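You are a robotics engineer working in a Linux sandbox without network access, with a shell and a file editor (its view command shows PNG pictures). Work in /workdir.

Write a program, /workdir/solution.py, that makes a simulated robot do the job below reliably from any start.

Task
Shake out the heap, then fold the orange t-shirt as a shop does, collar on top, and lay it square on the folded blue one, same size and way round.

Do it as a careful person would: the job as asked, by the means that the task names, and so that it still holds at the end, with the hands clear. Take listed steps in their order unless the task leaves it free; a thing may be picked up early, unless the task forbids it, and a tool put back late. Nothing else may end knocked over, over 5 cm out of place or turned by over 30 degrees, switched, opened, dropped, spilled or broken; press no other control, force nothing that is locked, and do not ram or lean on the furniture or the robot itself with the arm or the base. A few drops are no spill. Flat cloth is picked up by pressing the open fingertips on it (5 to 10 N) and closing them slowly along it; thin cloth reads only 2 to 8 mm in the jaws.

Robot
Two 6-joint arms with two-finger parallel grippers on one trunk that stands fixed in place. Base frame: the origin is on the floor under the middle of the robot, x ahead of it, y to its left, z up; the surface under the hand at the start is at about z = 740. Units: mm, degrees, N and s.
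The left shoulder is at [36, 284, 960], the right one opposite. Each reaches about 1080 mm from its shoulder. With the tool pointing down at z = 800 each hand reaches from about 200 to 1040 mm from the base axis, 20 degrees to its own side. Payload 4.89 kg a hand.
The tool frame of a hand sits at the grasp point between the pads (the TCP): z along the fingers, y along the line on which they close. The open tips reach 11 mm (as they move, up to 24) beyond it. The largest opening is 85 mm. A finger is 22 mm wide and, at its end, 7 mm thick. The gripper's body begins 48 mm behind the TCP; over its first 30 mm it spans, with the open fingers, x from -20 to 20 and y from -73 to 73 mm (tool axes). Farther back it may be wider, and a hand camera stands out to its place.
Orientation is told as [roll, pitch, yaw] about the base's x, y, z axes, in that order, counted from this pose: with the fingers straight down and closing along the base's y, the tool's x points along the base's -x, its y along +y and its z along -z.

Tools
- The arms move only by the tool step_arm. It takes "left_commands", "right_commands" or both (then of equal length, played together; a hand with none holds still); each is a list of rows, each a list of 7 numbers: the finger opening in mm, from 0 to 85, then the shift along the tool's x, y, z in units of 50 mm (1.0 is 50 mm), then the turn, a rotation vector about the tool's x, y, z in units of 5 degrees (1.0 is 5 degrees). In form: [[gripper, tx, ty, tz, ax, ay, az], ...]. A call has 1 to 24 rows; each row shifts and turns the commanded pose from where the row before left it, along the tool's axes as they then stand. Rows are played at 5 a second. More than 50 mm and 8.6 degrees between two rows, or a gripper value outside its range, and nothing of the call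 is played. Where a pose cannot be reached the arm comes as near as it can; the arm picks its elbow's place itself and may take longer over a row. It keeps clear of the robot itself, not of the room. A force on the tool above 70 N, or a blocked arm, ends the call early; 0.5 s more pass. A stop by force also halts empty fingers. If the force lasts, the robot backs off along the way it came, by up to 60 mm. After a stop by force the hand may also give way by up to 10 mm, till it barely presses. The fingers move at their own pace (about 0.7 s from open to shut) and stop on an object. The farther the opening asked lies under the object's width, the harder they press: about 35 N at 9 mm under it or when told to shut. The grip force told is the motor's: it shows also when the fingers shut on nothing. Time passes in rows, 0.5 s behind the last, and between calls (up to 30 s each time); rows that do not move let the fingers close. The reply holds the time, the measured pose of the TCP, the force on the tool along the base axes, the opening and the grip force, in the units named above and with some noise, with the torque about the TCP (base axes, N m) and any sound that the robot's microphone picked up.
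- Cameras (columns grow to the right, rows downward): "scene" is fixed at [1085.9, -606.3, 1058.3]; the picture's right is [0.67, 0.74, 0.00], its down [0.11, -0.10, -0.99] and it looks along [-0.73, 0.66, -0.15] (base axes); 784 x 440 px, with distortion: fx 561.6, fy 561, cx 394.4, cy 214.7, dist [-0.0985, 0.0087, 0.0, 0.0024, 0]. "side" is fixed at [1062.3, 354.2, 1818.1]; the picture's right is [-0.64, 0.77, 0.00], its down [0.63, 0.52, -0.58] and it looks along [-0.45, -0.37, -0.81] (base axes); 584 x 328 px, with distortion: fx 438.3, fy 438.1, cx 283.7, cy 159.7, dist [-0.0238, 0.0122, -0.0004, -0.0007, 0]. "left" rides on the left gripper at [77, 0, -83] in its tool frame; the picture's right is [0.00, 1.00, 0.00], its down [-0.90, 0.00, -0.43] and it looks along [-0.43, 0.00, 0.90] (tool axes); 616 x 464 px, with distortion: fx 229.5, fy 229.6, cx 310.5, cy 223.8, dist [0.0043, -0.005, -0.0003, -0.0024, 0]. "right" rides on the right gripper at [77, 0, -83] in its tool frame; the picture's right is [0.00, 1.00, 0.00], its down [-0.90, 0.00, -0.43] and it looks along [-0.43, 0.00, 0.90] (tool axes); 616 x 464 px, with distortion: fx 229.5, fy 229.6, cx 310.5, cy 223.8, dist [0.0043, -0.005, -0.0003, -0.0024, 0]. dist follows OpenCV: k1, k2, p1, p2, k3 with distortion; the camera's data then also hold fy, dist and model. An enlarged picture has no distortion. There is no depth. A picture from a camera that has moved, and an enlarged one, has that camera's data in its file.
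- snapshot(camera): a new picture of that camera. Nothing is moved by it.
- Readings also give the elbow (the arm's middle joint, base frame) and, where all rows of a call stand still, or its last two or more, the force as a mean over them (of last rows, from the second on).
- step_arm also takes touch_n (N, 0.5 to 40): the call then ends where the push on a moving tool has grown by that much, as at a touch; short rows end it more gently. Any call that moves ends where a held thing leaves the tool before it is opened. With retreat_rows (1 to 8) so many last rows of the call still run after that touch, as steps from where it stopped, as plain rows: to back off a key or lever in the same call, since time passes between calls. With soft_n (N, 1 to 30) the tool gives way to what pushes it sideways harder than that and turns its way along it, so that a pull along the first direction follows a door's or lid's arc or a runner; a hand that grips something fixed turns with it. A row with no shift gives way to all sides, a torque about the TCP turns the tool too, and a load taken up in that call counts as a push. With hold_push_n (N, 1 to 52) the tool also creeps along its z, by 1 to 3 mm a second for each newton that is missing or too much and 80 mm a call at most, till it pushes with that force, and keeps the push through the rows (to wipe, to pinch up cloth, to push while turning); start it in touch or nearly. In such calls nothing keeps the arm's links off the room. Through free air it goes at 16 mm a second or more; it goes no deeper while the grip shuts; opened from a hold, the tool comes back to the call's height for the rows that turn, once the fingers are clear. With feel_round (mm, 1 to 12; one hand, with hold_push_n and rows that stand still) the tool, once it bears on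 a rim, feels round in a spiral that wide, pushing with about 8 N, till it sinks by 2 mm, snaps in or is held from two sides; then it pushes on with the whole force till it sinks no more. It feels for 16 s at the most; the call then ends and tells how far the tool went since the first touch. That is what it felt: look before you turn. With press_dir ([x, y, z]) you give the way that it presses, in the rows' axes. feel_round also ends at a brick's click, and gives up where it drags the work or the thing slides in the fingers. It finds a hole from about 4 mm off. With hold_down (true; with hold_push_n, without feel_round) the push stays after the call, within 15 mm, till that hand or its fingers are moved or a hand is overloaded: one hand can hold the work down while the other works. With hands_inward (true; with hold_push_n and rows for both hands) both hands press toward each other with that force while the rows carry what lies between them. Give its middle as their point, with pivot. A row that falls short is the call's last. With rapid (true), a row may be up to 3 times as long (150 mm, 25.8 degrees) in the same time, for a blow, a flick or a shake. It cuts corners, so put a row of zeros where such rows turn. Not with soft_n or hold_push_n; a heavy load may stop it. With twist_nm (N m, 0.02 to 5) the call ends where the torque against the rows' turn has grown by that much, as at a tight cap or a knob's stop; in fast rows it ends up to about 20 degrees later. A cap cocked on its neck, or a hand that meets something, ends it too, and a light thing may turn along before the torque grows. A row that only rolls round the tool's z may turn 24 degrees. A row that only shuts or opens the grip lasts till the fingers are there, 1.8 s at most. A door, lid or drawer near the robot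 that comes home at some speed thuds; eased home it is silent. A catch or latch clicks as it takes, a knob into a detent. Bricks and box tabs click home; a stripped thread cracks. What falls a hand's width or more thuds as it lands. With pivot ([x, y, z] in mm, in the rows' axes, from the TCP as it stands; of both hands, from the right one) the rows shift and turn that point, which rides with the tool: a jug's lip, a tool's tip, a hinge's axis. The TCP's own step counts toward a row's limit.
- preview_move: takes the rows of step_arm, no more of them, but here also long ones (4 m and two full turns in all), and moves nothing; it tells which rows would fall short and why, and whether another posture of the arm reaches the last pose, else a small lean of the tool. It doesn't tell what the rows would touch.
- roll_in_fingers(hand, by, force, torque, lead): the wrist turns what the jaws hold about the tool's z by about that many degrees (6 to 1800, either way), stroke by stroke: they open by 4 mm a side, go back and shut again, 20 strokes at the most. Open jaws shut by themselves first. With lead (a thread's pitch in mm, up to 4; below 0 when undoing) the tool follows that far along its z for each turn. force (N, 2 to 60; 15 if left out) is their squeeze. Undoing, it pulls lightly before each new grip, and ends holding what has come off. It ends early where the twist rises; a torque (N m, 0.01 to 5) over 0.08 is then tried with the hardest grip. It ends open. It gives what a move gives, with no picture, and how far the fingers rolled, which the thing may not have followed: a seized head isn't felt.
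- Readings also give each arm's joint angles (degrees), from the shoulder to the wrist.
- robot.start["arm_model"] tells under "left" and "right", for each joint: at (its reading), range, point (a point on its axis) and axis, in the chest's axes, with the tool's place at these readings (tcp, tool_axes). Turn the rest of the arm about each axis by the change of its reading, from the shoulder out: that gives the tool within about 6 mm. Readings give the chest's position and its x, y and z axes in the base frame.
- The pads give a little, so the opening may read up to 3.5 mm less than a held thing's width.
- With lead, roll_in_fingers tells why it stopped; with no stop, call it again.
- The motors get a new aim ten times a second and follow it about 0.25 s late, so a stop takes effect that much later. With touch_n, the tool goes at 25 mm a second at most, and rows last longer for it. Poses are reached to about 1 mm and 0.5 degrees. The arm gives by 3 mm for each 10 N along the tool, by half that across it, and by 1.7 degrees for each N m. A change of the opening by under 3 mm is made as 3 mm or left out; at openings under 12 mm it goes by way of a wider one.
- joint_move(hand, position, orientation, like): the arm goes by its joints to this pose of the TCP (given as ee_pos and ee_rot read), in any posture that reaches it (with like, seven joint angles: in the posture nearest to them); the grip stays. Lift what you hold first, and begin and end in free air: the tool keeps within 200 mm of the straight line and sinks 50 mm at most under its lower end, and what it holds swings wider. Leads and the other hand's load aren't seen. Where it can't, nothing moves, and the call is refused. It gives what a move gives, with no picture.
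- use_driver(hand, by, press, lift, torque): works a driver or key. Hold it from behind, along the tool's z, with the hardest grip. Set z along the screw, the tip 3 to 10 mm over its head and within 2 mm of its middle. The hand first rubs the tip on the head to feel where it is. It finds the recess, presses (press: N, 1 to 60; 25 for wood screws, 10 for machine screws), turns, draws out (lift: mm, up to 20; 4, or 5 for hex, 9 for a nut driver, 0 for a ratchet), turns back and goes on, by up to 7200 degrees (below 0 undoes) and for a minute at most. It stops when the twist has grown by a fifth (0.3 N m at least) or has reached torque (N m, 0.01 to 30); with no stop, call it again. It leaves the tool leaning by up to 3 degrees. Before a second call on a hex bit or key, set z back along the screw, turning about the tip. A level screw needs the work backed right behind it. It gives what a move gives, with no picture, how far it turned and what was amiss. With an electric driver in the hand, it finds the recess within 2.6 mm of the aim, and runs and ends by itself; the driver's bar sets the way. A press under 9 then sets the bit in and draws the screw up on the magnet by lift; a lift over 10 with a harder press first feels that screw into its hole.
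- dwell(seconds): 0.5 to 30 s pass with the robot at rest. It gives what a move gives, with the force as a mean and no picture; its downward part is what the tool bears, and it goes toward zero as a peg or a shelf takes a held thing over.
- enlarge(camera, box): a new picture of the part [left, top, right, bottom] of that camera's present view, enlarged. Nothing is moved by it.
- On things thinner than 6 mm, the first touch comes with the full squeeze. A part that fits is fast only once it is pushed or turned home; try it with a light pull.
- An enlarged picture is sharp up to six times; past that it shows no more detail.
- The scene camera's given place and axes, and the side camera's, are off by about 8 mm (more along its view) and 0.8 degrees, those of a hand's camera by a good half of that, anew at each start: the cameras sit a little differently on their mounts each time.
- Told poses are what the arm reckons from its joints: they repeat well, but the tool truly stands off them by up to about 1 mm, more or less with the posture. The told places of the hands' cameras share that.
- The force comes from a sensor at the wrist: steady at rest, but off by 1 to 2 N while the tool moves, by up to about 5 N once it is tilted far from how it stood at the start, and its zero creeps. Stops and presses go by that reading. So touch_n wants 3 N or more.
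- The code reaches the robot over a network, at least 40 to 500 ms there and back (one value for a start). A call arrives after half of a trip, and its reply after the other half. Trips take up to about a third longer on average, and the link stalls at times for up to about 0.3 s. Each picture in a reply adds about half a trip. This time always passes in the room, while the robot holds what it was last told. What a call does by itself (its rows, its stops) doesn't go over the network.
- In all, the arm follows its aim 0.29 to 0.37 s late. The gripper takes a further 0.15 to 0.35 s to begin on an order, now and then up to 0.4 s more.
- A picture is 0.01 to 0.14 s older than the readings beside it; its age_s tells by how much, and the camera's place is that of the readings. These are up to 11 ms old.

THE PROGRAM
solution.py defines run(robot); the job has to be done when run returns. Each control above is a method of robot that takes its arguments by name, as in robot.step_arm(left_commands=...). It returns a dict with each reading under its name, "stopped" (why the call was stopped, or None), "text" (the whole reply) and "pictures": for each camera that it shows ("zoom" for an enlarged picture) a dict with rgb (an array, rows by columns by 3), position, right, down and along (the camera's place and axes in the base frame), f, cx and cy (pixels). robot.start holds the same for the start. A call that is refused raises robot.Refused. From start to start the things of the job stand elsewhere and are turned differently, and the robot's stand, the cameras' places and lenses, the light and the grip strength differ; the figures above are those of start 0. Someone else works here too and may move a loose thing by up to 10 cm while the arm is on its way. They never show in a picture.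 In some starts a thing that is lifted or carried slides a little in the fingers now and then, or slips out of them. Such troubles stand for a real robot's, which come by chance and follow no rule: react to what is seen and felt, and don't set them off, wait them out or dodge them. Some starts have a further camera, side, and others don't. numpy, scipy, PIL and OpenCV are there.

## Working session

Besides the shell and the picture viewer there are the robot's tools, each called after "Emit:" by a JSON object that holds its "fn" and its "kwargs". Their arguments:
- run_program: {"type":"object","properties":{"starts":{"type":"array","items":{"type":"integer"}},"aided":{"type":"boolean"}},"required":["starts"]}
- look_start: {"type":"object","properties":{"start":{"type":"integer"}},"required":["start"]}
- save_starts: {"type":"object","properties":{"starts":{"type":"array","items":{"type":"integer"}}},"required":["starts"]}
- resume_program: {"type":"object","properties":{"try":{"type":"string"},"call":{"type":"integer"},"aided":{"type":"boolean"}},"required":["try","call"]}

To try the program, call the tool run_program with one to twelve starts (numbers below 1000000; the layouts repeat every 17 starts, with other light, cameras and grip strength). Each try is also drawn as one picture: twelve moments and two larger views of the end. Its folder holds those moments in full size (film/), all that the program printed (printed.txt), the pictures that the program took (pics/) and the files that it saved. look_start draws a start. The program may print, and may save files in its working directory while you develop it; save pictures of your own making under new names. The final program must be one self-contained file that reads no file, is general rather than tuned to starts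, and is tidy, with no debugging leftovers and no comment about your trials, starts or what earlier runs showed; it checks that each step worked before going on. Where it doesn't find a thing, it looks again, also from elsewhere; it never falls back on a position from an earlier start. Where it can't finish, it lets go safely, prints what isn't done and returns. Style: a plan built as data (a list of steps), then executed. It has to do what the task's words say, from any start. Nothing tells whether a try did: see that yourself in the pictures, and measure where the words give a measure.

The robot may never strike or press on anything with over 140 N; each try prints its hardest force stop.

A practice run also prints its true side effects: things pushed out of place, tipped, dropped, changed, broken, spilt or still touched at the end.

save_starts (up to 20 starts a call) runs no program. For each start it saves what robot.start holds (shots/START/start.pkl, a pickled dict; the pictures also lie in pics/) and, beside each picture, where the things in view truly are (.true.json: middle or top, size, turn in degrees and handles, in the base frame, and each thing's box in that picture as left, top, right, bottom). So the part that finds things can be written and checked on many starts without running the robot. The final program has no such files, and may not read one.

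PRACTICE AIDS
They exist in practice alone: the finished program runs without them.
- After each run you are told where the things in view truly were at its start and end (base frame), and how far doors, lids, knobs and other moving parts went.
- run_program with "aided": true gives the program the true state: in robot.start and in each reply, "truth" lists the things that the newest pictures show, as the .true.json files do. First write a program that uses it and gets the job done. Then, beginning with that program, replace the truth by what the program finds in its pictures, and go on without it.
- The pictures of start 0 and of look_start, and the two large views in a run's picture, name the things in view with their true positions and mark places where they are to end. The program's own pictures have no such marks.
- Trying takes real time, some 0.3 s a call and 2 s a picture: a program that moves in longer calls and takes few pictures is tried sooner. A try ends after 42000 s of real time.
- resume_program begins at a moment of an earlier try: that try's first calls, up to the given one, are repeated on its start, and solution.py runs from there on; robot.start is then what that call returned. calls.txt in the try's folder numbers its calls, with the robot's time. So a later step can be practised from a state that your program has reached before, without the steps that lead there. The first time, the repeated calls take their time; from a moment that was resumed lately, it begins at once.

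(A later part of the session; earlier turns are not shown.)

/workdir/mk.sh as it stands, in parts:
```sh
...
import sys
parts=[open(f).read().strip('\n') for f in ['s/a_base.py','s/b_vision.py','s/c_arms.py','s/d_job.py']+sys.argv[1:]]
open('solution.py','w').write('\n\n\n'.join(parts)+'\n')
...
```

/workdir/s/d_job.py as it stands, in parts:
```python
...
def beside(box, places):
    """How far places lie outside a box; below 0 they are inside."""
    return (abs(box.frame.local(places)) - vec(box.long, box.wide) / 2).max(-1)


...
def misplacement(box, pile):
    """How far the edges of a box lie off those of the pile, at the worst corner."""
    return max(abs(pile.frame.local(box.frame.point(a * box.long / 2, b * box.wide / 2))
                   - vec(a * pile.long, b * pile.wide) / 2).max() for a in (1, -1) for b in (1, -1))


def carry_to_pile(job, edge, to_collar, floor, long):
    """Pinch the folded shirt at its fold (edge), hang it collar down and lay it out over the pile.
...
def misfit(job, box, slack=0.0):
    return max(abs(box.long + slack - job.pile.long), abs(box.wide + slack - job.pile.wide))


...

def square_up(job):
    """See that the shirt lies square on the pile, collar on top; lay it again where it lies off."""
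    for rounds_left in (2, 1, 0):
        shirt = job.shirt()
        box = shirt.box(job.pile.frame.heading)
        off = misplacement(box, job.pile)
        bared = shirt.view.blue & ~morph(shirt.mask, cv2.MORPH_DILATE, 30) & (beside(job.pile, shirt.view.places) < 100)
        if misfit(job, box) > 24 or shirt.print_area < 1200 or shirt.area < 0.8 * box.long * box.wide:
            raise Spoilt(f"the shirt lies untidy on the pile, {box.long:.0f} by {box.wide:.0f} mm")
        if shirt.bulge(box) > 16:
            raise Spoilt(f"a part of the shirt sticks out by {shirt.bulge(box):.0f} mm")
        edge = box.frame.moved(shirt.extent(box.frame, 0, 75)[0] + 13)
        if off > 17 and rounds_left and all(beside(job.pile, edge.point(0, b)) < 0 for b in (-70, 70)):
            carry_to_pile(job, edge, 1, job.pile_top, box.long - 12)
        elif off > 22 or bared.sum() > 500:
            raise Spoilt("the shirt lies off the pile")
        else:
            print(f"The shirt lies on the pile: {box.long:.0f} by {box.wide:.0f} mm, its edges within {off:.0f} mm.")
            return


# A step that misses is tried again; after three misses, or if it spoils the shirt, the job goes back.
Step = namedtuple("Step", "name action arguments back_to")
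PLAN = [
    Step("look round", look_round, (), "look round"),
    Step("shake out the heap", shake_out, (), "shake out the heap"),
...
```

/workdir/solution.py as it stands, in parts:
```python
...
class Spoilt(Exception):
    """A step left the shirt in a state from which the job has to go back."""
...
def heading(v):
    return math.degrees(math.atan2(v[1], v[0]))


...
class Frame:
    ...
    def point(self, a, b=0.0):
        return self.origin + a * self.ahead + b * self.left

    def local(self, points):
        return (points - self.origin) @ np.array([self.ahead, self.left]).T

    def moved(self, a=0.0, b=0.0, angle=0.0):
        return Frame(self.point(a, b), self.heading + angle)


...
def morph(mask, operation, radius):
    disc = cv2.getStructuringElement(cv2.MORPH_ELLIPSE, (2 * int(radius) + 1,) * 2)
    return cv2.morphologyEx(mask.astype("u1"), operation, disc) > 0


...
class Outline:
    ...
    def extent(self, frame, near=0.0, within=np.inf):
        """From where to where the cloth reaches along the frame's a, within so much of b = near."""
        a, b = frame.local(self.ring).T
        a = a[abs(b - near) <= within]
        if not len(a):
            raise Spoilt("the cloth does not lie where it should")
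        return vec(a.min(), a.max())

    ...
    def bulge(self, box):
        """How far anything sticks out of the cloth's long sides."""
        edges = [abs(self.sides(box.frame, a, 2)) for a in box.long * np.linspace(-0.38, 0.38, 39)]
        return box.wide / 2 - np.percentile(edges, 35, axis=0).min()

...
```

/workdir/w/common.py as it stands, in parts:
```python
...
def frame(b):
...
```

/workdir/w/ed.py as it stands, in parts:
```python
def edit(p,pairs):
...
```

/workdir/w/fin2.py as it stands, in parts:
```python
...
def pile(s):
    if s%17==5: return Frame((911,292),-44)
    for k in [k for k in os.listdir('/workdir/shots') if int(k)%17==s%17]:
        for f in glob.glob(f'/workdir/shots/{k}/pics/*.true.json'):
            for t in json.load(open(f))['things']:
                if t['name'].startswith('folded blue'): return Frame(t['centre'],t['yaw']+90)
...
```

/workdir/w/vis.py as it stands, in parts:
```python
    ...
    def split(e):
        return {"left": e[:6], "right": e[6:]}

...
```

View /workdir/w/o.jpg

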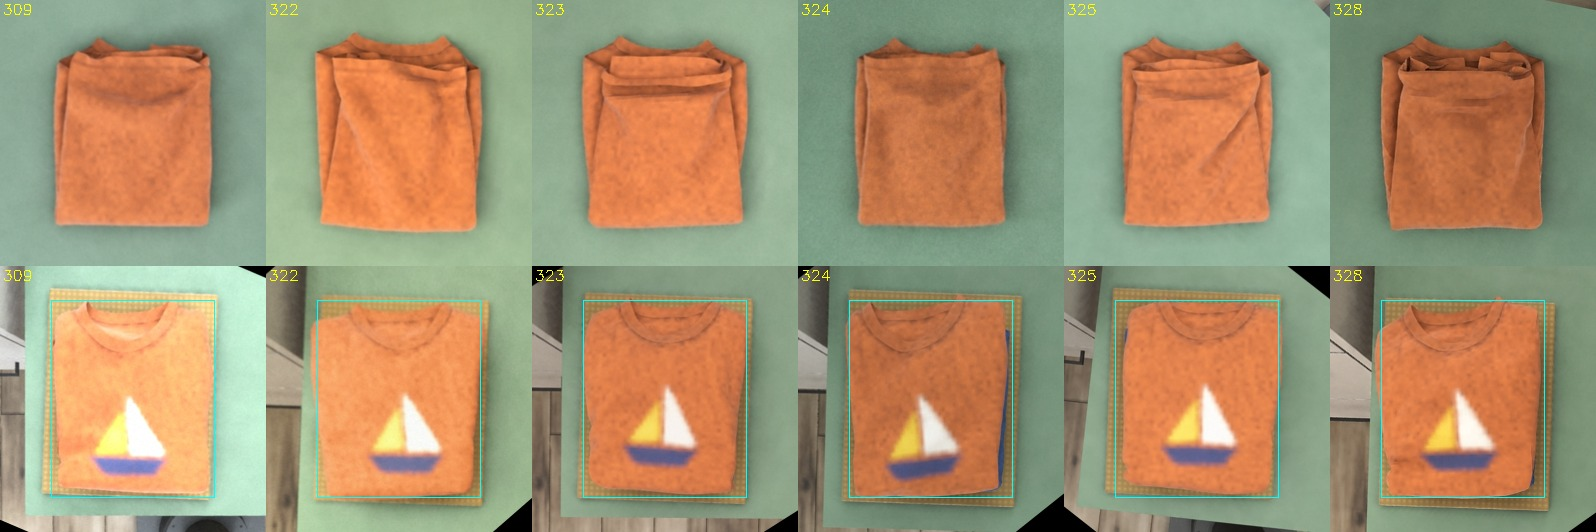

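Emit:
{"fn": "run_program", "kwargs": {"starts": [327,329,330,331,332,333,334,335,336,337,338,339]}}

```text
start 327: the program ran to its end; ended at 170 s after 89 calls; force stops 0; side effects: none; picture: runs/024_start327/film.png
truly, at the start (base frame, mm): orange t-shirt middle [776.0, -64.0, 772.0], its own corners (two of the hem, then the upper outer ends) [[698.0, -78.0, 741.0], [769.0, -61.0, 741.0], [836.0, -157.0, 741.0], [713.0, 6.0, 741.0]], the middle of its top edge [862.0, -77.0, 745.0], 20% lying open; folded blue t-shirt middle [581.0, 248.0, 779.0], turned -91.0 degrees; folded white t-shirt middle [591.0, 250.0, 758.0], turned -94.0 degrees; wicker mat middle [586.0, 252.0, 744.0], turned -92.0 degrees
truly, at the end (base frame, mm): orange t-shirt middle [572.0, 248.0, 805.0], its own corners (two of the hem, then the upper outer ends) [[671.0, 269.0, 798.0], [636.0, 204.0, 795.0], [580.0, 257.0, 817.0], [583.0, 235.0, 811.0]], the middle of its top edge [686.0, 258.0, 792.0], 28% lying open
truly, parts that move: odds and ends drawer slides from 0 (shut) to 435 (open) mm: 0 at the start, 0 to 0 on the way, 0 at the end; coffee mill crank turns from 0 (shut) to 360 (open) degrees: -0 at the start, -0 to -0 on the way, -0 at the end; grounds drawer slides from 0 (shut) to 85 (open) mm: 0 at the start, 0 to 0 on the way, 0 at the end
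The shirt lies on the pile: 231 by 196 mm, its edges within 6 mm.

start 329: the program ran to its end; ended at 163 s after 82 calls; force stops 0; side effects: none; picture: runs/024_start329/film.png
truly, at the start (base frame, mm): orange t-shirt middle [820.0, -109.0, 772.0], its own corners (two of the hem, then the upper outer ends) [[770.0, -47.0, 741.0], [819.0, -101.0, 741.0], [767.0, -206.0, 741.0], [851.0, -20.0, 741.0]], the middle of its top edge [849.0, -191.0, 745.0], 21% lying open; folded blue t-shirt middle [872.0, 254.0, 779.0], turned -137.0 degrees; folded white t-shirt middle [880.0, 247.0, 758.0], turned -140.0 degrees; wicker mat middle [879.0, 253.0, 744.0], turned -138.0 degrees
truly, at the end (base frame, mm): orange t-shirt middle [865.0, 265.0, 804.0], its own corners (two of the hem, then the upper outer ends) [[952.0, 240.0, 813.0], [902.0, 187.0, 797.0], [929.0, 259.0, 821.0], [862.0, 212.0, 806.0]], the middle of its top edge [936.0, 176.0, 791.0], 27% lying open
truly, parts that move: odds and ends drawer slides from 0 (shut) to 435 (open) mm: 0 at the start, 0 to 0 on the way, 0 at the end; coffee mill crank turns from 0 (shut) to 360 (open) degrees: -0 at the start, -0 to -0 on the way, -0 at the end
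The shirt lies on the pile: 230 by 191 mm, its edges within 5 mm.

start 330: the program ran to its end; ended at 192 s after 82 calls; force stops 0; side effects: none; picture: runs/024_start330/film.png
truly, at the start (base frame, mm): orange t-shirt middle [768.0, -96.0, 772.0], its own corners (two of the hem, then the upper outer ends) [[712.0, -41.0, 741.0], [766.0, -89.0, 741.0], [728.0, -200.0, 741.0], [788.0, -4.0, 741.0]], the middle of its top edge [808.0, -174.0, 745.0], 21% lying open; folded blue t-shirt middle [837.0, 290.0, 779.0], turned -133.0 degrees; folded white t-shirt middle [848.0, 286.0, 758.0], turned -135.0 degrees; wicker mat middle [844.0, 290.0, 744.0], turned -134.0 degrees
truly, at the end (base frame, mm): orange t-shirt middle [830.0, 306.0, 808.0], its own corners (two of the hem, then the upper outer ends) [[920.0, 276.0, 796.0], [858.0, 233.0, 792.0], [870.0, 308.0, 823.0], [815.0, 266.0, 823.0]], the middle of its top edge [921.0, 235.0, 791.0], 26% lying open
truly, parts that move: coffee mill crank turns from 0 (shut) to 360 (open) degrees: -0 at the start, -0 to -0 on the way, -0 at the end; odds and ends drawer slides from 0 (shut) to 435 (open) mm: 0 at the start, 0 to 0 on the way, 0 at the end; grounds drawer slides from 0 (shut) to 85 (open) mm: 0 at the start, 0 to 0 on the way, 0 at the end
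The shirt lies on the pile: 226 by 185 mm, its edges within 15 mm.

start 331: the program ran to its end; ended at 162 s after 82 calls; force stops 0; side effects: none; picture: runs/024_start331/film.png
truly, at the start (base frame, mm): orange t-shirt middle [767.0, -97.0, 772.0], its own corners (two of the hem, then the upper outer ends) [[695.0, -64.0, 741.0], [763.0, -91.0, 741.0], [765.0, -208.0, 741.0], [755.0, -4.0, 741.0]], the middle of its top edge [831.0, -157.0, 745.0], 21% lying open
truly, at the end (base frame, mm): orange t-shirt middle [853.0, 262.0, 804.0], its own corners (two of the hem, then the upper outer ends) [[940.0, 260.0, 806.0], [902.0, 192.0, 793.0], [905.0, 254.0, 820.0], [854.0, 265.0, 800.0]], the middle of its top edge [939.0, 182.0, 791.0], 28% lying open
truly, parts that move: odds and ends drawer slides from 0 (shut) to 435 (open) mm: 0 at the start, 0 to 0 on the way, 0 at the end; coffee mill crank turns from 0 (shut) to 360 (open) degrees: -0 at the start, -0 to -0 on the way, -0 at the end
The shirt lies on the pile: 228 by 196 mm, its edges within 6 mm.

start 332: the program ran to its end; ended at 148 s after 82 calls; force stops 0; side effects: none; picture: runs/024_start332/film.png
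truly, at the start (base frame, mm): orange t-shirt middle [793.0, -91.0, 772.0], its own corners (two of the hem, then the upper outer ends) [[718.0, -66.0, 741.0], [788.0, -85.0, 741.0], [803.0, -201.0, 741.0], [770.0, 1.0, 741.0]], the middle of its top edge [863.0, -143.0, 745.0], 20% lying open
truly, at the end (base frame, mm): orange t-shirt middle [835.0, 292.0, 804.0], its own corners (two of the hem, then the upper outer ends) [[935.0, 265.0, 794.0], [881.0, 231.0, 798.0], [867.0, 300.0, 814.0], [824.0, 250.0, 808.0]], the middle of its top edge [924.0, 221.0, 791.0], 28% lying open
truly, parts that move: odds and ends drawer slides from 0 (shut) to 435 (open) mm: 0 at the start, 0 to 0 on the way, 0 at the end; coffee mill crank turns from 0 (shut) to 360 (open) degrees: -0 at the start, -0 to -0 on the way, -0 at the end; grounds drawer slides from 0 (shut) to 85 (open) mm: 0 at the start, 0 to 0 on the way, 0 at the end
The shirt lies on the pile: 229 by 190 mm, its edges within 11 mm.

start 333: the program ran to its end; ended at 151 s after 82 calls; force stops 0; side effects: none; picture: runs/024_start333/film.png
truly, at the start (base frame, mm): orange t-shirt middle [556.0, -78.0, 772.0], its own corners (two of the hem, then the upper outer ends) [[477.0, -65.0, 741.0], [550.0, -73.0, 741.0], [583.0, -185.0, 741.0], [518.0, 9.0, 741.0]], the middle of its top edge [633.0, -117.0, 745.0], 21% lying open; coffee mill crank middle [870.0, 496.0, 1023.0], turned to -0.0 degrees (shut 0.0, open 360.0); folded blue t-shirt middle [395.0, 245.0, 779.0], turned -89.0 degrees; folded white t-shirt middle [405.0, 249.0, 758.0], turned -91.0 degrees; wicker mat middle [400.0, 250.0, 744.0], turned -90.0 degrees; grounds drawer middle [848.0, 590.0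, 947.0], slid to 0.0 (shut 0.0, open 85.0); coffee mill middle [870.0, 588.0, 1025.0], turned -90.0 degrees
truly, at the end (base frame, mm): orange t-shirt middle [394.0, 242.0, 803.0], its own corners (two of the hem, then the upper outer ends) [[476.0, 299.0, 793.0], [460.0, 209.0, 806.0], [409.0, 269.0, 813.0], [458.0, 223.0, 808.0]], the middle of its top edge [512.0, 215.0, 788.0], 29% lying open
truly, parts that move: coffee mill crank turns from 0 (shut) to 360 (open) degrees: -0 at the start, -0 to -0 on the way, -0 at the end; grounds drawer slides from 0 (shut) to 85 (open) mm: 0 at the start, 0 to 0 on the way, 0 at the end; odds and ends drawer slides from 0 (shut) to 435 (open) mm: 0 at the start, 0 to 0 on the way, 0 at the end
The shirt lies on the pile: 230 by 199 mm, its edges within 14 mm.

start 334: the program ran to its end; ended at 180 s after 89 calls; force stops 0; side effects: none; picture: runs/024_start334/film.png
truly, at the start (base frame, mm): orange t-shirt middle [602.0, -207.0, 772.0], its own corners (two of the hem, then the upper outer ends) [[523.0, -207.0, 741.0], [596.0, -203.0, 741.0], [647.0, -308.0, 741.0], [551.0, -127.0, 741.0]], the middle of its top edge [685.0, -234.0, 745.0], 21% lying open; folded blue t-shirt middle [415.0, 95.0, 779.0], turned -90.0 degrees; folded white t-shirt middle [425.0, 97.0, 758.0], turned -93.0 degrees; wicker mat middle [420.0, 99.0, 744.0], turned -91.0 degrees
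truly, at the end (base frame, mm): orange t-shirt middle [409.0, 92.0, 804.0], its own corners (two of the hem, then the upper outer ends) [[490.0, 102.0, 793.0], [476.0, 66.0, 794.0], [406.0, 115.0, 810.0], [463.0, 48.0, 803.0]], the middle of its top edge [528.0, 84.0, 790.0], 28% lying open
truly, parts that move: coffee mill crank turns from 0 (shut) to 360 (open) degrees: -0 at the start, -0 to -0 on the way, -0 at the end; odds and ends drawer slides from 0 (shut) to 435 (open) mm: 0 at the start, 0 to 0 on the way, 0 at the end
The shirt lies on the pile: 237 by 189 mm, its edges within 12 mm.

start 335: the program ran to its end; ended at 216 s after 106 calls; force stops 0; side effects: none; picture: runs/024_start335/film.png
truly, at the start (base frame, mm): orange t-shirt middle [784.0, -49.0, 772.0], its own corners (two of the hem, then the upper outer ends) [[733.0, 11.0, 741.0], [783.0, -42.0, 741.0], [735.0, -148.0, 741.0], [813.0, 41.0, 741.0]], the middle of its top edge [817.0, -130.0, 745.0], 21% lying open; folded blue t-shirt middle [860.0, 323.0, 779.0], turned -130.0 degrees; folded white t-shirt middle [874.0, 320.0, 758.0], turned -133.0 degrees; wicker mat middle [867.0, 323.0, 744.0], turned -131.0 degrees
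truly, at the end (base frame, mm): orange t-shirt middle [860.0, 322.0, 803.0], its own corners (two of the hem, then the upper outer ends) [[963.0, 283.0, 794.0], [921.0, 256.0, 798.0], [856.0, 264.0, 805.0], [908.0, 329.0, 807.0]], the middle of its top edge [938.0, 243.0, 791.0], 26% lying open
truly, parts that move: odds and ends drawer slides from 0 (shut) to 435 (open) mm: 0 at the start, 0 to 0 on the way, 0 at the end; coffee mill crank turns from 0 (shut) to 360 (open) degrees: -0 at the start, -0 to -0 on the way, -0 at the end
spread the shirt: a point of the collar lies tucked under
The shirt lies on the pile: 229 by 183 mm, its edges within 11 mm.

start 336: the program ran to its end; ended at 187 s after 89 calls; force stops 0; side effects: none; picture: runs/024_start336/film.png
truly, at the start (base frame, mm): orange t-shirt middle [679.0, -181.0, 772.0], its own corners (two of the hem, then the upper outer ends) [[602.0, -164.0, 741.0], [674.0, -176.0, 741.0], [700.0, -289.0, 741.0], [647.0, -92.0, 741.0]], the middle of its top edge [754.0, -225.0, 745.0], 20% lying open; folded blue t-shirt middle [536.0, 96.0, 779.0], turned -88.0 degrees; folded white t-shirt middle [547.0, 101.0, 758.0], turned -90.0 degrees; wicker mat middle [541.0, 100.0, 744.0], turned -89.0 degrees
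truly, at the end (base frame, mm): orange t-shirt middle [531.0, 95.0, 804.0], its own corners (two of the hem, then the upper outer ends) [[614.0, 121.0, 800.0], [610.0, 46.0, 793.0], [543.0, 138.0, 809.0], [545.0, 65.0, 800.0]], the middle of its top edge [649.0, 100.0, 790.0], 28% lying open
truly, parts that move: coffee mill crank turns from 0 (shut) to 360 (open) degrees: -0 at the start, -0 to -0 on the way, -0 at the end; odds and ends drawer slides from 0 (shut) to 435 (open) mm: 0 at the start, 0 to 0 on the way, 0 at the end; grounds drawer slides from 0 (shut) to 85 (open) mm: 0 at the start, 0 to 0 on the way, 0 at the end
The shirt lies on the pile: 232 by 191 mm, its edges within 11 mm.

start 337: the program ran to its end; ended at 160 s after 82 calls; force stops 0; side effects: none; picture: runs/024_start337/film.png
truly, at the start (base frame, mm): orange t-shirt middle [570.0, -87.0, 772.0], its own corners (two of the hem, then the upper outer ends) [[493.0, -69.0, 741.0], [565.0, -81.0, 741.0], [591.0, -195.0, 741.0], [539.0, 3.0, 741.0]], the middle of its top edge [645.0, -132.0, 745.0], 20% lying open; coffee mill crank middle [870.0, 496.0, 1023.0], turned to -0.0 degrees (shut 0.0, open 360.0); folded blue t-shirt middle [395.0, 245.0, 779.0], turned -89.0 degrees; folded white t-shirt middle [405.0, 250.0, 758.0], turned -91.0 degrees; wicker mat middle [400.0, 250.0, 744.0], turned -90.0 degrees; grounds drawer middle [848.0, 590.0, 947.0], slid to 0.0 (shut 0.0, open 85.0); coffee mill middle [870.0, 589.0, 1025.0], turned -90.0 degrees
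truly, at the end (base frame, mm): orange t-shirt middle [395.0, 247.0, 805.0], its own corners (two of the hem, then the upper outer ends) [[489.0, 304.0, 796.0], [467.0, 212.0, 795.0], [417.0, 259.0, 816.0], [418.0, 216.0, 816.0]], the middle of its top edge [508.0, 252.0, 791.0], 28% lying open
truly, parts that move: coffee mill crank turns from 0 (shut) to 360 (open) degrees: -0 at the start, -0 to -0 on the way, -0 at the end; grounds drawer slides from 0 (shut) to 85 (open) mm: 0 at the start, 0 to 0 on the way, 0 at the end; odds and ends drawer slides from 0 (shut) to 435 (open) mm: 0 at the start, 0 to 0 on the way, 0 at the end
The shirt lies on the pile: 227 by 199 mm, its edges within 10 mm.

start 338: the program ran to its end; ended at 197 s after 102 calls; force stops 0; side effects: none; picture: runs/024_start338/film.png
truly, at the start (base frame, mm): orange t-shirt middle [688.0, -353.0, 772.0], its own corners (two of the hem, then the upper outer ends) [[611.0, -372.0, 741.0], [681.0, -351.0, 741.0], [755.0, -441.0, 741.0], [620.0, -288.0, 741.0]], the middle of its top edge [775.0, -360.0, 745.0], 21% lying open; folded blue t-shirt middle [469.0, -59.0, 779.0], turned -93.0 degrees; folded white t-shirt middle [479.0, -59.0, 758.0], turned -95.0 degrees; wicker mat middle [474.0, -55.0, 744.0], turned -94.0 degrees; odds and ends drawer middle [777.0, 341.0, 781.0], slid to 0.0 (shut 0.0, open 435.0); grounds drawer middle [948.0, 290.0, 947.0], slid to 0.0 (shut 0.0, open 85.0)
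truly, at the end (base frame, mm): orange t-shirt middle [460.0, -59.0, 804.0], its own corners (two of the hem, then the upper outer ends) [[556.0, -35.0, 793.0], [528.0, -96.0, 801.0], [480.0, -109.0, 807.0], [500.0, -80.0, 803.0]], the middle of its top edge [576.0, -72.0, 791.0], 29% lying open
truly, parts that move: odds and ends drawer slides from 0 (shut) to 435 (open) mm: 0 at the start, 0 to 0 on the way, 0 at the end; grounds drawer slides from 0 (shut) to 85 (open) mm: 0 at the start, 0 to 0 on the way, 0 at the end; coffee mill crank turns from 0 (shut) to 360 (open) degrees: -0 at the start, -0 to -0 on the way, -0 at the end
spread the shirt: a point of the collar lies tucked under
The shirt lies on the pile: 233 by 206 mm, its edges within 15 mm.

start 339: the program ran to its end; ended at 159 s after 82 calls; force stops 0; side effects: none; picture: runs/024_start339/film.png
truly, at the start (base frame, mm): orange t-shirt middle [790.0, 21.0, 772.0], its own corners (two of the hem, then the upper outer ends) [[728.0, 70.0, 741.0], [787.0, 28.0, 741.0], [761.0, -86.0, 741.0], [800.0, 115.0, 741.0]], the middle of its top edge [837.0, -52.0, 745.0], 21% lying open; folded blue t-shirt middle [877.0, 389.0, 779.0], turned -134.0 degrees; folded white t-shirt middle [887.0, 385.0, 758.0], turned -136.0 degrees; wicker mat middle [884.0, 389.0, 744.0], turned -135.0 degrees
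truly, at the end (base frame, mm): orange t-shirt middle [869.0, 395.0, 803.0], its own corners (two of the hem, then the upper outer ends) [[1010.0, 388.0, 789.0], [899.0, 318.0, 795.0], [915.0, 393.0, 813.0], [872.0, 332.0, 804.0]], the middle of its top edge [940.0, 309.0, 791.0], 29% lying open
truly, parts that move: odds and ends drawer slides from 0 (shut) to 435 (open) mm: 0 at the start, 0 to 0 on the way, 0 at the end; coffee mill crank turns from 0 (shut) to 360 (open) degrees: -0 at the start, -0 to -0 on the way, -0 at the end; grounds drawer slides from 0 (shut) to 85 (open) mm: 0 at the start, 0 to 0 on the way, 0 at the end
The shirt lies on the pile: 231 by 209 mm, its edges within 13 mm.
```

```bash
cd /workdir; md5sum solution.py; python w/fin2.py 024 327 329 330 331 332 333 && cp w/o.jpg w/o1.jpg && python w/fin2.py 024 334 335 336 337 338 339 && cp w/o.jpg w/o2.jpg && python - <<'P'
exec(open('/workdir/w/fin2.py').read().split("if __name__")[0])
T={309:((577,245),(561,289),(538,214)),322:((955,316),(942,375),(911,317)),323:((861,179),(864,225),(809,207)),324:((921,301),(927,328),(855,267)),325:((545,190),(506,232),(492,155)),328:((995,228),(992,276),(929,232)),
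327:((686,258),(671,269),(636,204)),329:((936,176),(952,240),(902,187)),330:((921,235),(920,276),(858,233)),331:((939,182),(940,260),(902,192)),332:((924,221),(935,265),(881,231)),333:((512,215),(476,299),(460,209)),
334:((528,84),(490,102),(476,66)),335:((938,243),(963,283),(921,256)),336:((649,100),(614,121),(610,46)),337:((508,252),(489,304),(467,212)),338:((576,-72),(556,-35),(528,-96)),339:((940,309),(1010,388),(899,318))}
for s,t in T.items(): print(s,'true neck, hem corners in the pile frame',pile(s).local(np.array(t,float)).round().astype(int).tolist())
P
```

```text
2050332a4e80ab90582a07c58e61aecb  solution.py
327 232x197 turn -1.1 fill 0.88 bulge R/L [6. 2.] edges a [-1.  5.] b [-5.  2.] collar b 9 | pile seen vs true [-1. -1.] 1
329 230x192 turn -1.4 fill 0.90 bulge R/L [4. 4.] edges a [-2. -2.] b [-1.  2.] collar b -9 | pile seen vs true [-3.  2.] 0
330 221x181 turn 1.7 fill 0.90 bulge R/L [4. 4.] edges a [ 4. -3.] b [13.  6.] collar b 14 | pile seen vs true [-4.  5.] 1
331 228x196 turn -0.6 fill 0.89 bulge R/L [4. 8.] edges a [ 1. -0.] b [-6.  2.] collar b -13 | pile seen vs true [0. 2.] 1
332 230x192 turn 3.6 fill 0.92 bulge R/L [2. 2.] edges a [0. 4.] b [3. 8.] collar b 11 | pile seen vs true [-4. -2.] 1
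333 226x197 turn -3.8 fill 0.91 bulge R/L [3. 6.] edges a [4. 6.] b [-12.  -1.] collar b -31 | pile seen vs true [ 3. -6.] 1
334 233x185 turn -0.2 fill 0.91 bulge R/L [3. 3.] edges a [5. 9.] b [ 2. -2.] collar b -12 | pile seen vs true [ 3. -6.] 1
335 223x179 turn -0.3 fill 0.89 bulge R/L [4. 5.] edges a [12.  8.] b [ 2. -8.] collar b -13 | pile seen vs true [-8.  6.] 1
336 233x193 turn -1.9 fill 0.92 bulge R/L [3. 2.] edges a [ 3. 10.] b [-3.  1.] collar b -3 | pile seen vs true [2. 7.] 1
337 226x197 turn -0.6 fill 0.90 bulge R/L [5. 4.] edges a [10.  8.] b [-3.  5.] collar b 3 | pile seen vs true [-6.  5.] 1
338 231x204 turn -3.3 fill 0.87 bulge R/L [6. 6.] edges a [-1.  7.] b [-9.  5.] collar b -11 | pile seen vs true [-1. -3.] 1
339 226x204 turn -2.2 fill 0.86 bulge R/L [9. 8.] edges a [-3. -2.] b [-11.   5.] collar b -16 | pile seen vs true [-4.  2.] 1
309 true neck, hem corners in the pile frame [[103, 7], [86, 51], [64, -25]]
322 true neck, hem corners in the pile frame [[107, 2], [56, 35], [74, -28]]
323 true neck, hem corners in the pile frame [[112, -6], [81, 29], [55, -23]]
324 true neck, hem corners in the pile frame [[106, 21], [92, 44], [83, -50]]
325 true neck, hem corners in the pile frame [[115, -11], [80, 34], [60, -41]]
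328 true neck, hem corners in the pile frame [[105, 12], [69, 45], [55, -31]]
327 true neck, hem corners in the pile frame [[105, 12], [90, 23], [56, -43]]
329 true neck, hem corners in the pile frame [[101, -6], [65, 49], [69, -24]]
330 true neck, hem corners in the pile frame [[99, 17], [70, 46], [54, -27]]
331 true neck, hem corners in the pile frame [[106, -10], [58, 52], [70, -25]]
332 true neck, hem corners in the pile frame [[102, 12], [79, 52], [64, -10]]
333 true neck, hem corners in the pile frame [[116, -32], [82, 53], [64, -37]]
334 true neck, hem corners in the pile frame [[113, -11], [75, 7], [61, -29]]
335 true neck, hem corners in the pile frame [[111, -11], [105, 36], [90, -12]]
336 true neck, hem corners in the pile frame [[113, 0], [79, 22], [72, -53]]
337 true neck, hem corners in the pile frame [[113, 5], [95, 57], [71, -34]]
338 true neck, hem corners in the pile frame [[108, -7], [86, 29], [61, -34]]
339 true neck, hem corners in the pile frame [[101, -14], [96, 92], [65, -36]]
```

View /workdir/w/o1.jpg

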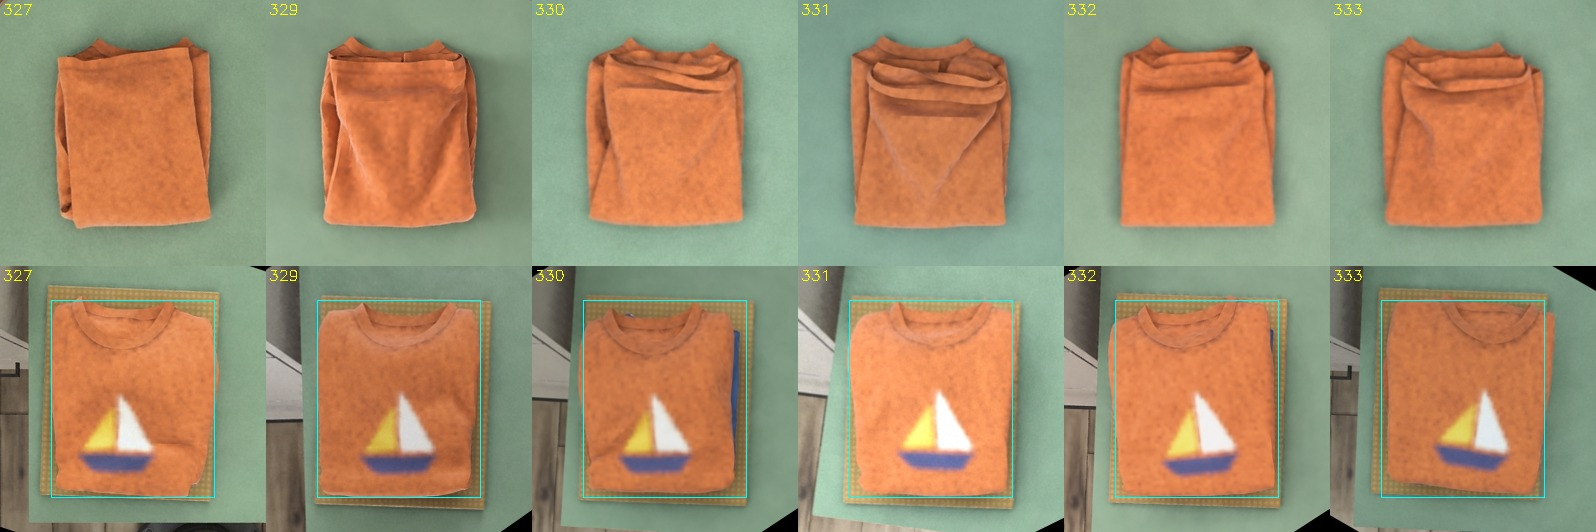

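View /workdir/w/o2.jpg

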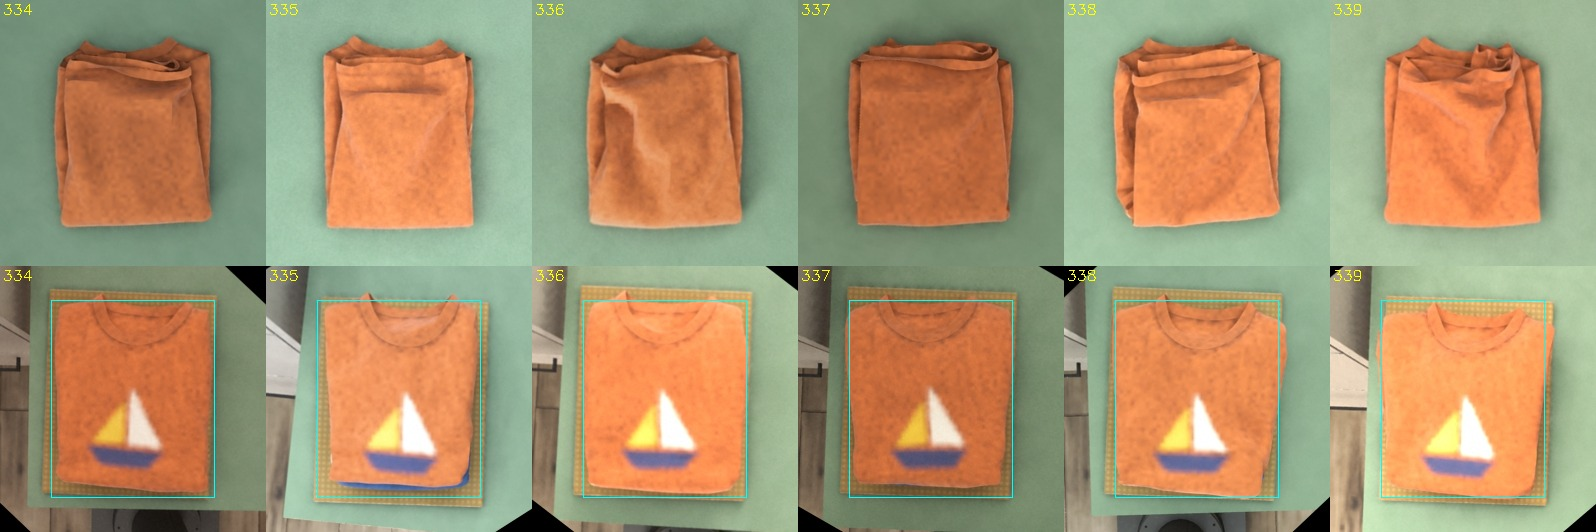

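```bash
cd /workdir && cp solution.py solution_024.py && python - <<'P'
exec(open('w/ed.py').read())
edit('s/d_job.py',[
(('def square_up(job):','# A step that misses'),'''def square_up(job):
    """See that the shirt lies square on the pile, collar on top in the middle; lay it again where it lies off."""
    for rounds_left in (2, 1, 0):
        shirt = job.shirt()
        box = shirt.box(job.pile.frame.heading)
        if misfit(job, box) > 24 or shirt.print_area < 1200 or shirt.area < 0.8 * box.long * box.wide:
            raise Spoilt(f"the shirt lies untidy on the pile, {box.long:.0f} by {box.wide:.0f} mm")
        if shirt.bulge(box) > 16:
            raise Spoilt(f"a part of the shirt sticks out by {shirt.bulge(box):.0f} mm")
        neck = shirt.neck(box.frame.moved(angle=180))
        edges, collar = misplacement(box, job.pile), abs(job.pile.frame.local(neck)[1])
        bared = shirt.view.blue & ~morph(shirt.mask, cv2.MORPH_DILATE, 30) & (beside(job.pile, shirt.view.places) < 100)
        fold = box.frame.moved(shirt.extent(box.frame, 0, 75)[0] + 13)
        can_lay_again = rounds_left and all(beside(job.pile, fold.point(0, b)) < 0 for b in (-70, 70))
        if can_lay_again and (edges > 17 or collar > 19):
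            carry_to_pile(job, fold.moved(angle=heading(fold.local(neck)) / 2), 1, job.pile_top, box.long - 12)
        elif edges > 22 or collar > 25 or bared.sum() > 500:
            raise Spoilt("the shirt lies off the pile")
        else:
            print(f"The shirt lies on the pile: {box.long:.0f} by {box.wide:.0f} mm, its edges within {edges:.0f} mm, "
                  f"its collar {collar:.0f} mm from the middle.")
            return


'''),
])
P
sed -n '/^def square_up/,/^Step = /p' s/d_job.py; awk 'length>120' s/d_job.py; ./mk.sh s/z_debug.py && sed -i 's/if can_lay_again and (edges > 17 or collar > 19):/if can_lay_again:/' solution.py && grep -c "if can_lay_again:" solution.py && python -c "import solution"
```

```text
def square_up(job):
    """See that the shirt lies square on the pile, collar on top in the middle; lay it again where it lies off."""
    for rounds_left in (2, 1, 0):
        shirt = job.shirt()
        box = shirt.box(job.pile.frame.heading)
        if misfit(job, box) > 24 or shirt.print_area < 1200 or shirt.area < 0.8 * box.long * box.wide:
            raise Spoilt(f"the shirt lies untidy on the pile, {box.long:.0f} by {box.wide:.0f} mm")
        if shirt.bulge(box) > 16:
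            raise Spoilt(f"a part of the shirt sticks out by {shirt.bulge(box):.0f} mm")
        neck = shirt.neck(box.frame.moved(angle=180))
        edges, collar = misplacement(box, job.pile), abs(job.pile.frame.local(neck)[1])
        bared = shirt.view.blue & ~morph(shirt.mask, cv2.MORPH_DILATE, 30) & (beside(job.pile, shirt.view.places) < 100)
        fold = box.frame.moved(shirt.extent(box.frame, 0, 75)[0] + 13)
        can_lay_again = rounds_left and all(beside(job.pile, fold.point(0, b)) < 0 for b in (-70, 70))
        if can_lay_again and (edges > 17 or collar > 19):
            carry_to_pile(job, fold.moved(angle=heading(fold.local(neck)) / 2), 1, job.pile_top, box.long - 12)
        elif edges > 22 or collar > 25 or bared.sum() > 500:
            raise Spoilt("the shirt lies off the pile")
        else:
            print(f"The shirt lies on the pile: {box.long:.0f} by {box.wide:.0f} mm, its edges within {edges:.0f} mm, "
                  f"its collar {collar:.0f} mm from the middle.")
            return


# A step that misses is tried again; after three misses, or if it spoils the shirt, the job goes back.
Step = namedtuple("Step", "name action arguments back_to")
1
```

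```bash
cd /workdir && ls && cat mk.sh && wc -l s/*.py solution.py solution_024.py && diff s_023/d_job.py s/d_job.py
```

```text
mk.sh
pics
runs
s
s_012
s_016
s_018
s_020
s_021
s_023
shots
solution.py
solution_024.py
start0
w
#!/bin/bash
# mk.sh [extra files...]
cd /workdir; python - "$@" <<'P'
import sys
parts=[open(f).read().strip('\n') for f in ['s/a_base.py','s/b_vision.py','s/c_arms.py','s/d_job.py']+sys.argv[1:]]
open('solution.py','w').write('\n\n\n'.join(parts)+'\n')
P
   217 s/a_base.py
   248 s/b_vision.py
   271 s/c_arms.py
   542 s/d_job.py
     2 s/x0.py
    42 s/x1.py
    27 s/x2.py
    24 s/x3.py
    14 s/x4.py
    49 s/z_debug.py
    10 s/z_state.py
  1331 solution.py
  1277 solution_024.py
  4054 total
480c480
<     """See that the shirt lies square on the pile, collar on top; lay it again where it lies off."""
---
>     """See that the shirt lies square on the pile, collar on top in the middle; lay it again where it lies off."""
484,485d483
<         off = misplacement(box, job.pile)
<         bared = shirt.view.blue & ~morph(shirt.mask, cv2.MORPH_DILATE, 30) & (beside(job.pile, shirt.view.places) < 100)
490,493c488,495
<         edge = box.frame.moved(shirt.extent(box.frame, 0, 75)[0] + 13)
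<         if off > 17 and rounds_left and all(beside(job.pile, edge.point(0, b)) < 0 for b in (-70, 70)):
<             carry_to_pile(job, edge, 1, job.pile_top, box.long - 12)
<         elif off > 22 or bared.sum() > 500:
---
>         neck = shirt.neck(box.frame.moved(angle=180))
>         edges, collar = misplacement(box, job.pile), abs(job.pile.frame.local(neck)[1])
>         bared = shirt.view.blue & ~morph(shirt.mask, cv2.MORPH_DILATE, 30) & (beside(job.pile, shirt.view.places) < 100)
>         fold = box.frame.moved(shirt.extent(box.frame, 0, 75)[0] + 13)
>         can_lay_again = rounds_left and all(beside(job.pile, fold.point(0, b)) < 0 for b in (-70, 70))
>         if can_lay_again and (edges > 17 or collar > 19):
>             carry_to_pile(job, fold.moved(angle=heading(fold.local(neck)) / 2), 1, job.pile_top, box.long - 12)
>         elif edges > 22 or collar > 25 or bared.sum() > 500:
496c498,499
<             print(f"The shirt lies on the pile: {box.long:.0f} by {box.wide:.0f} mm, its edges within {off:.0f} mm.")
---
>             print(f"The shirt lies on the pile: {box.long:.0f} by {box.wide:.0f} mm, its edges within {edges:.0f} mm, "
>                   f"its collar {collar:.0f} mm from the middle.")
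```

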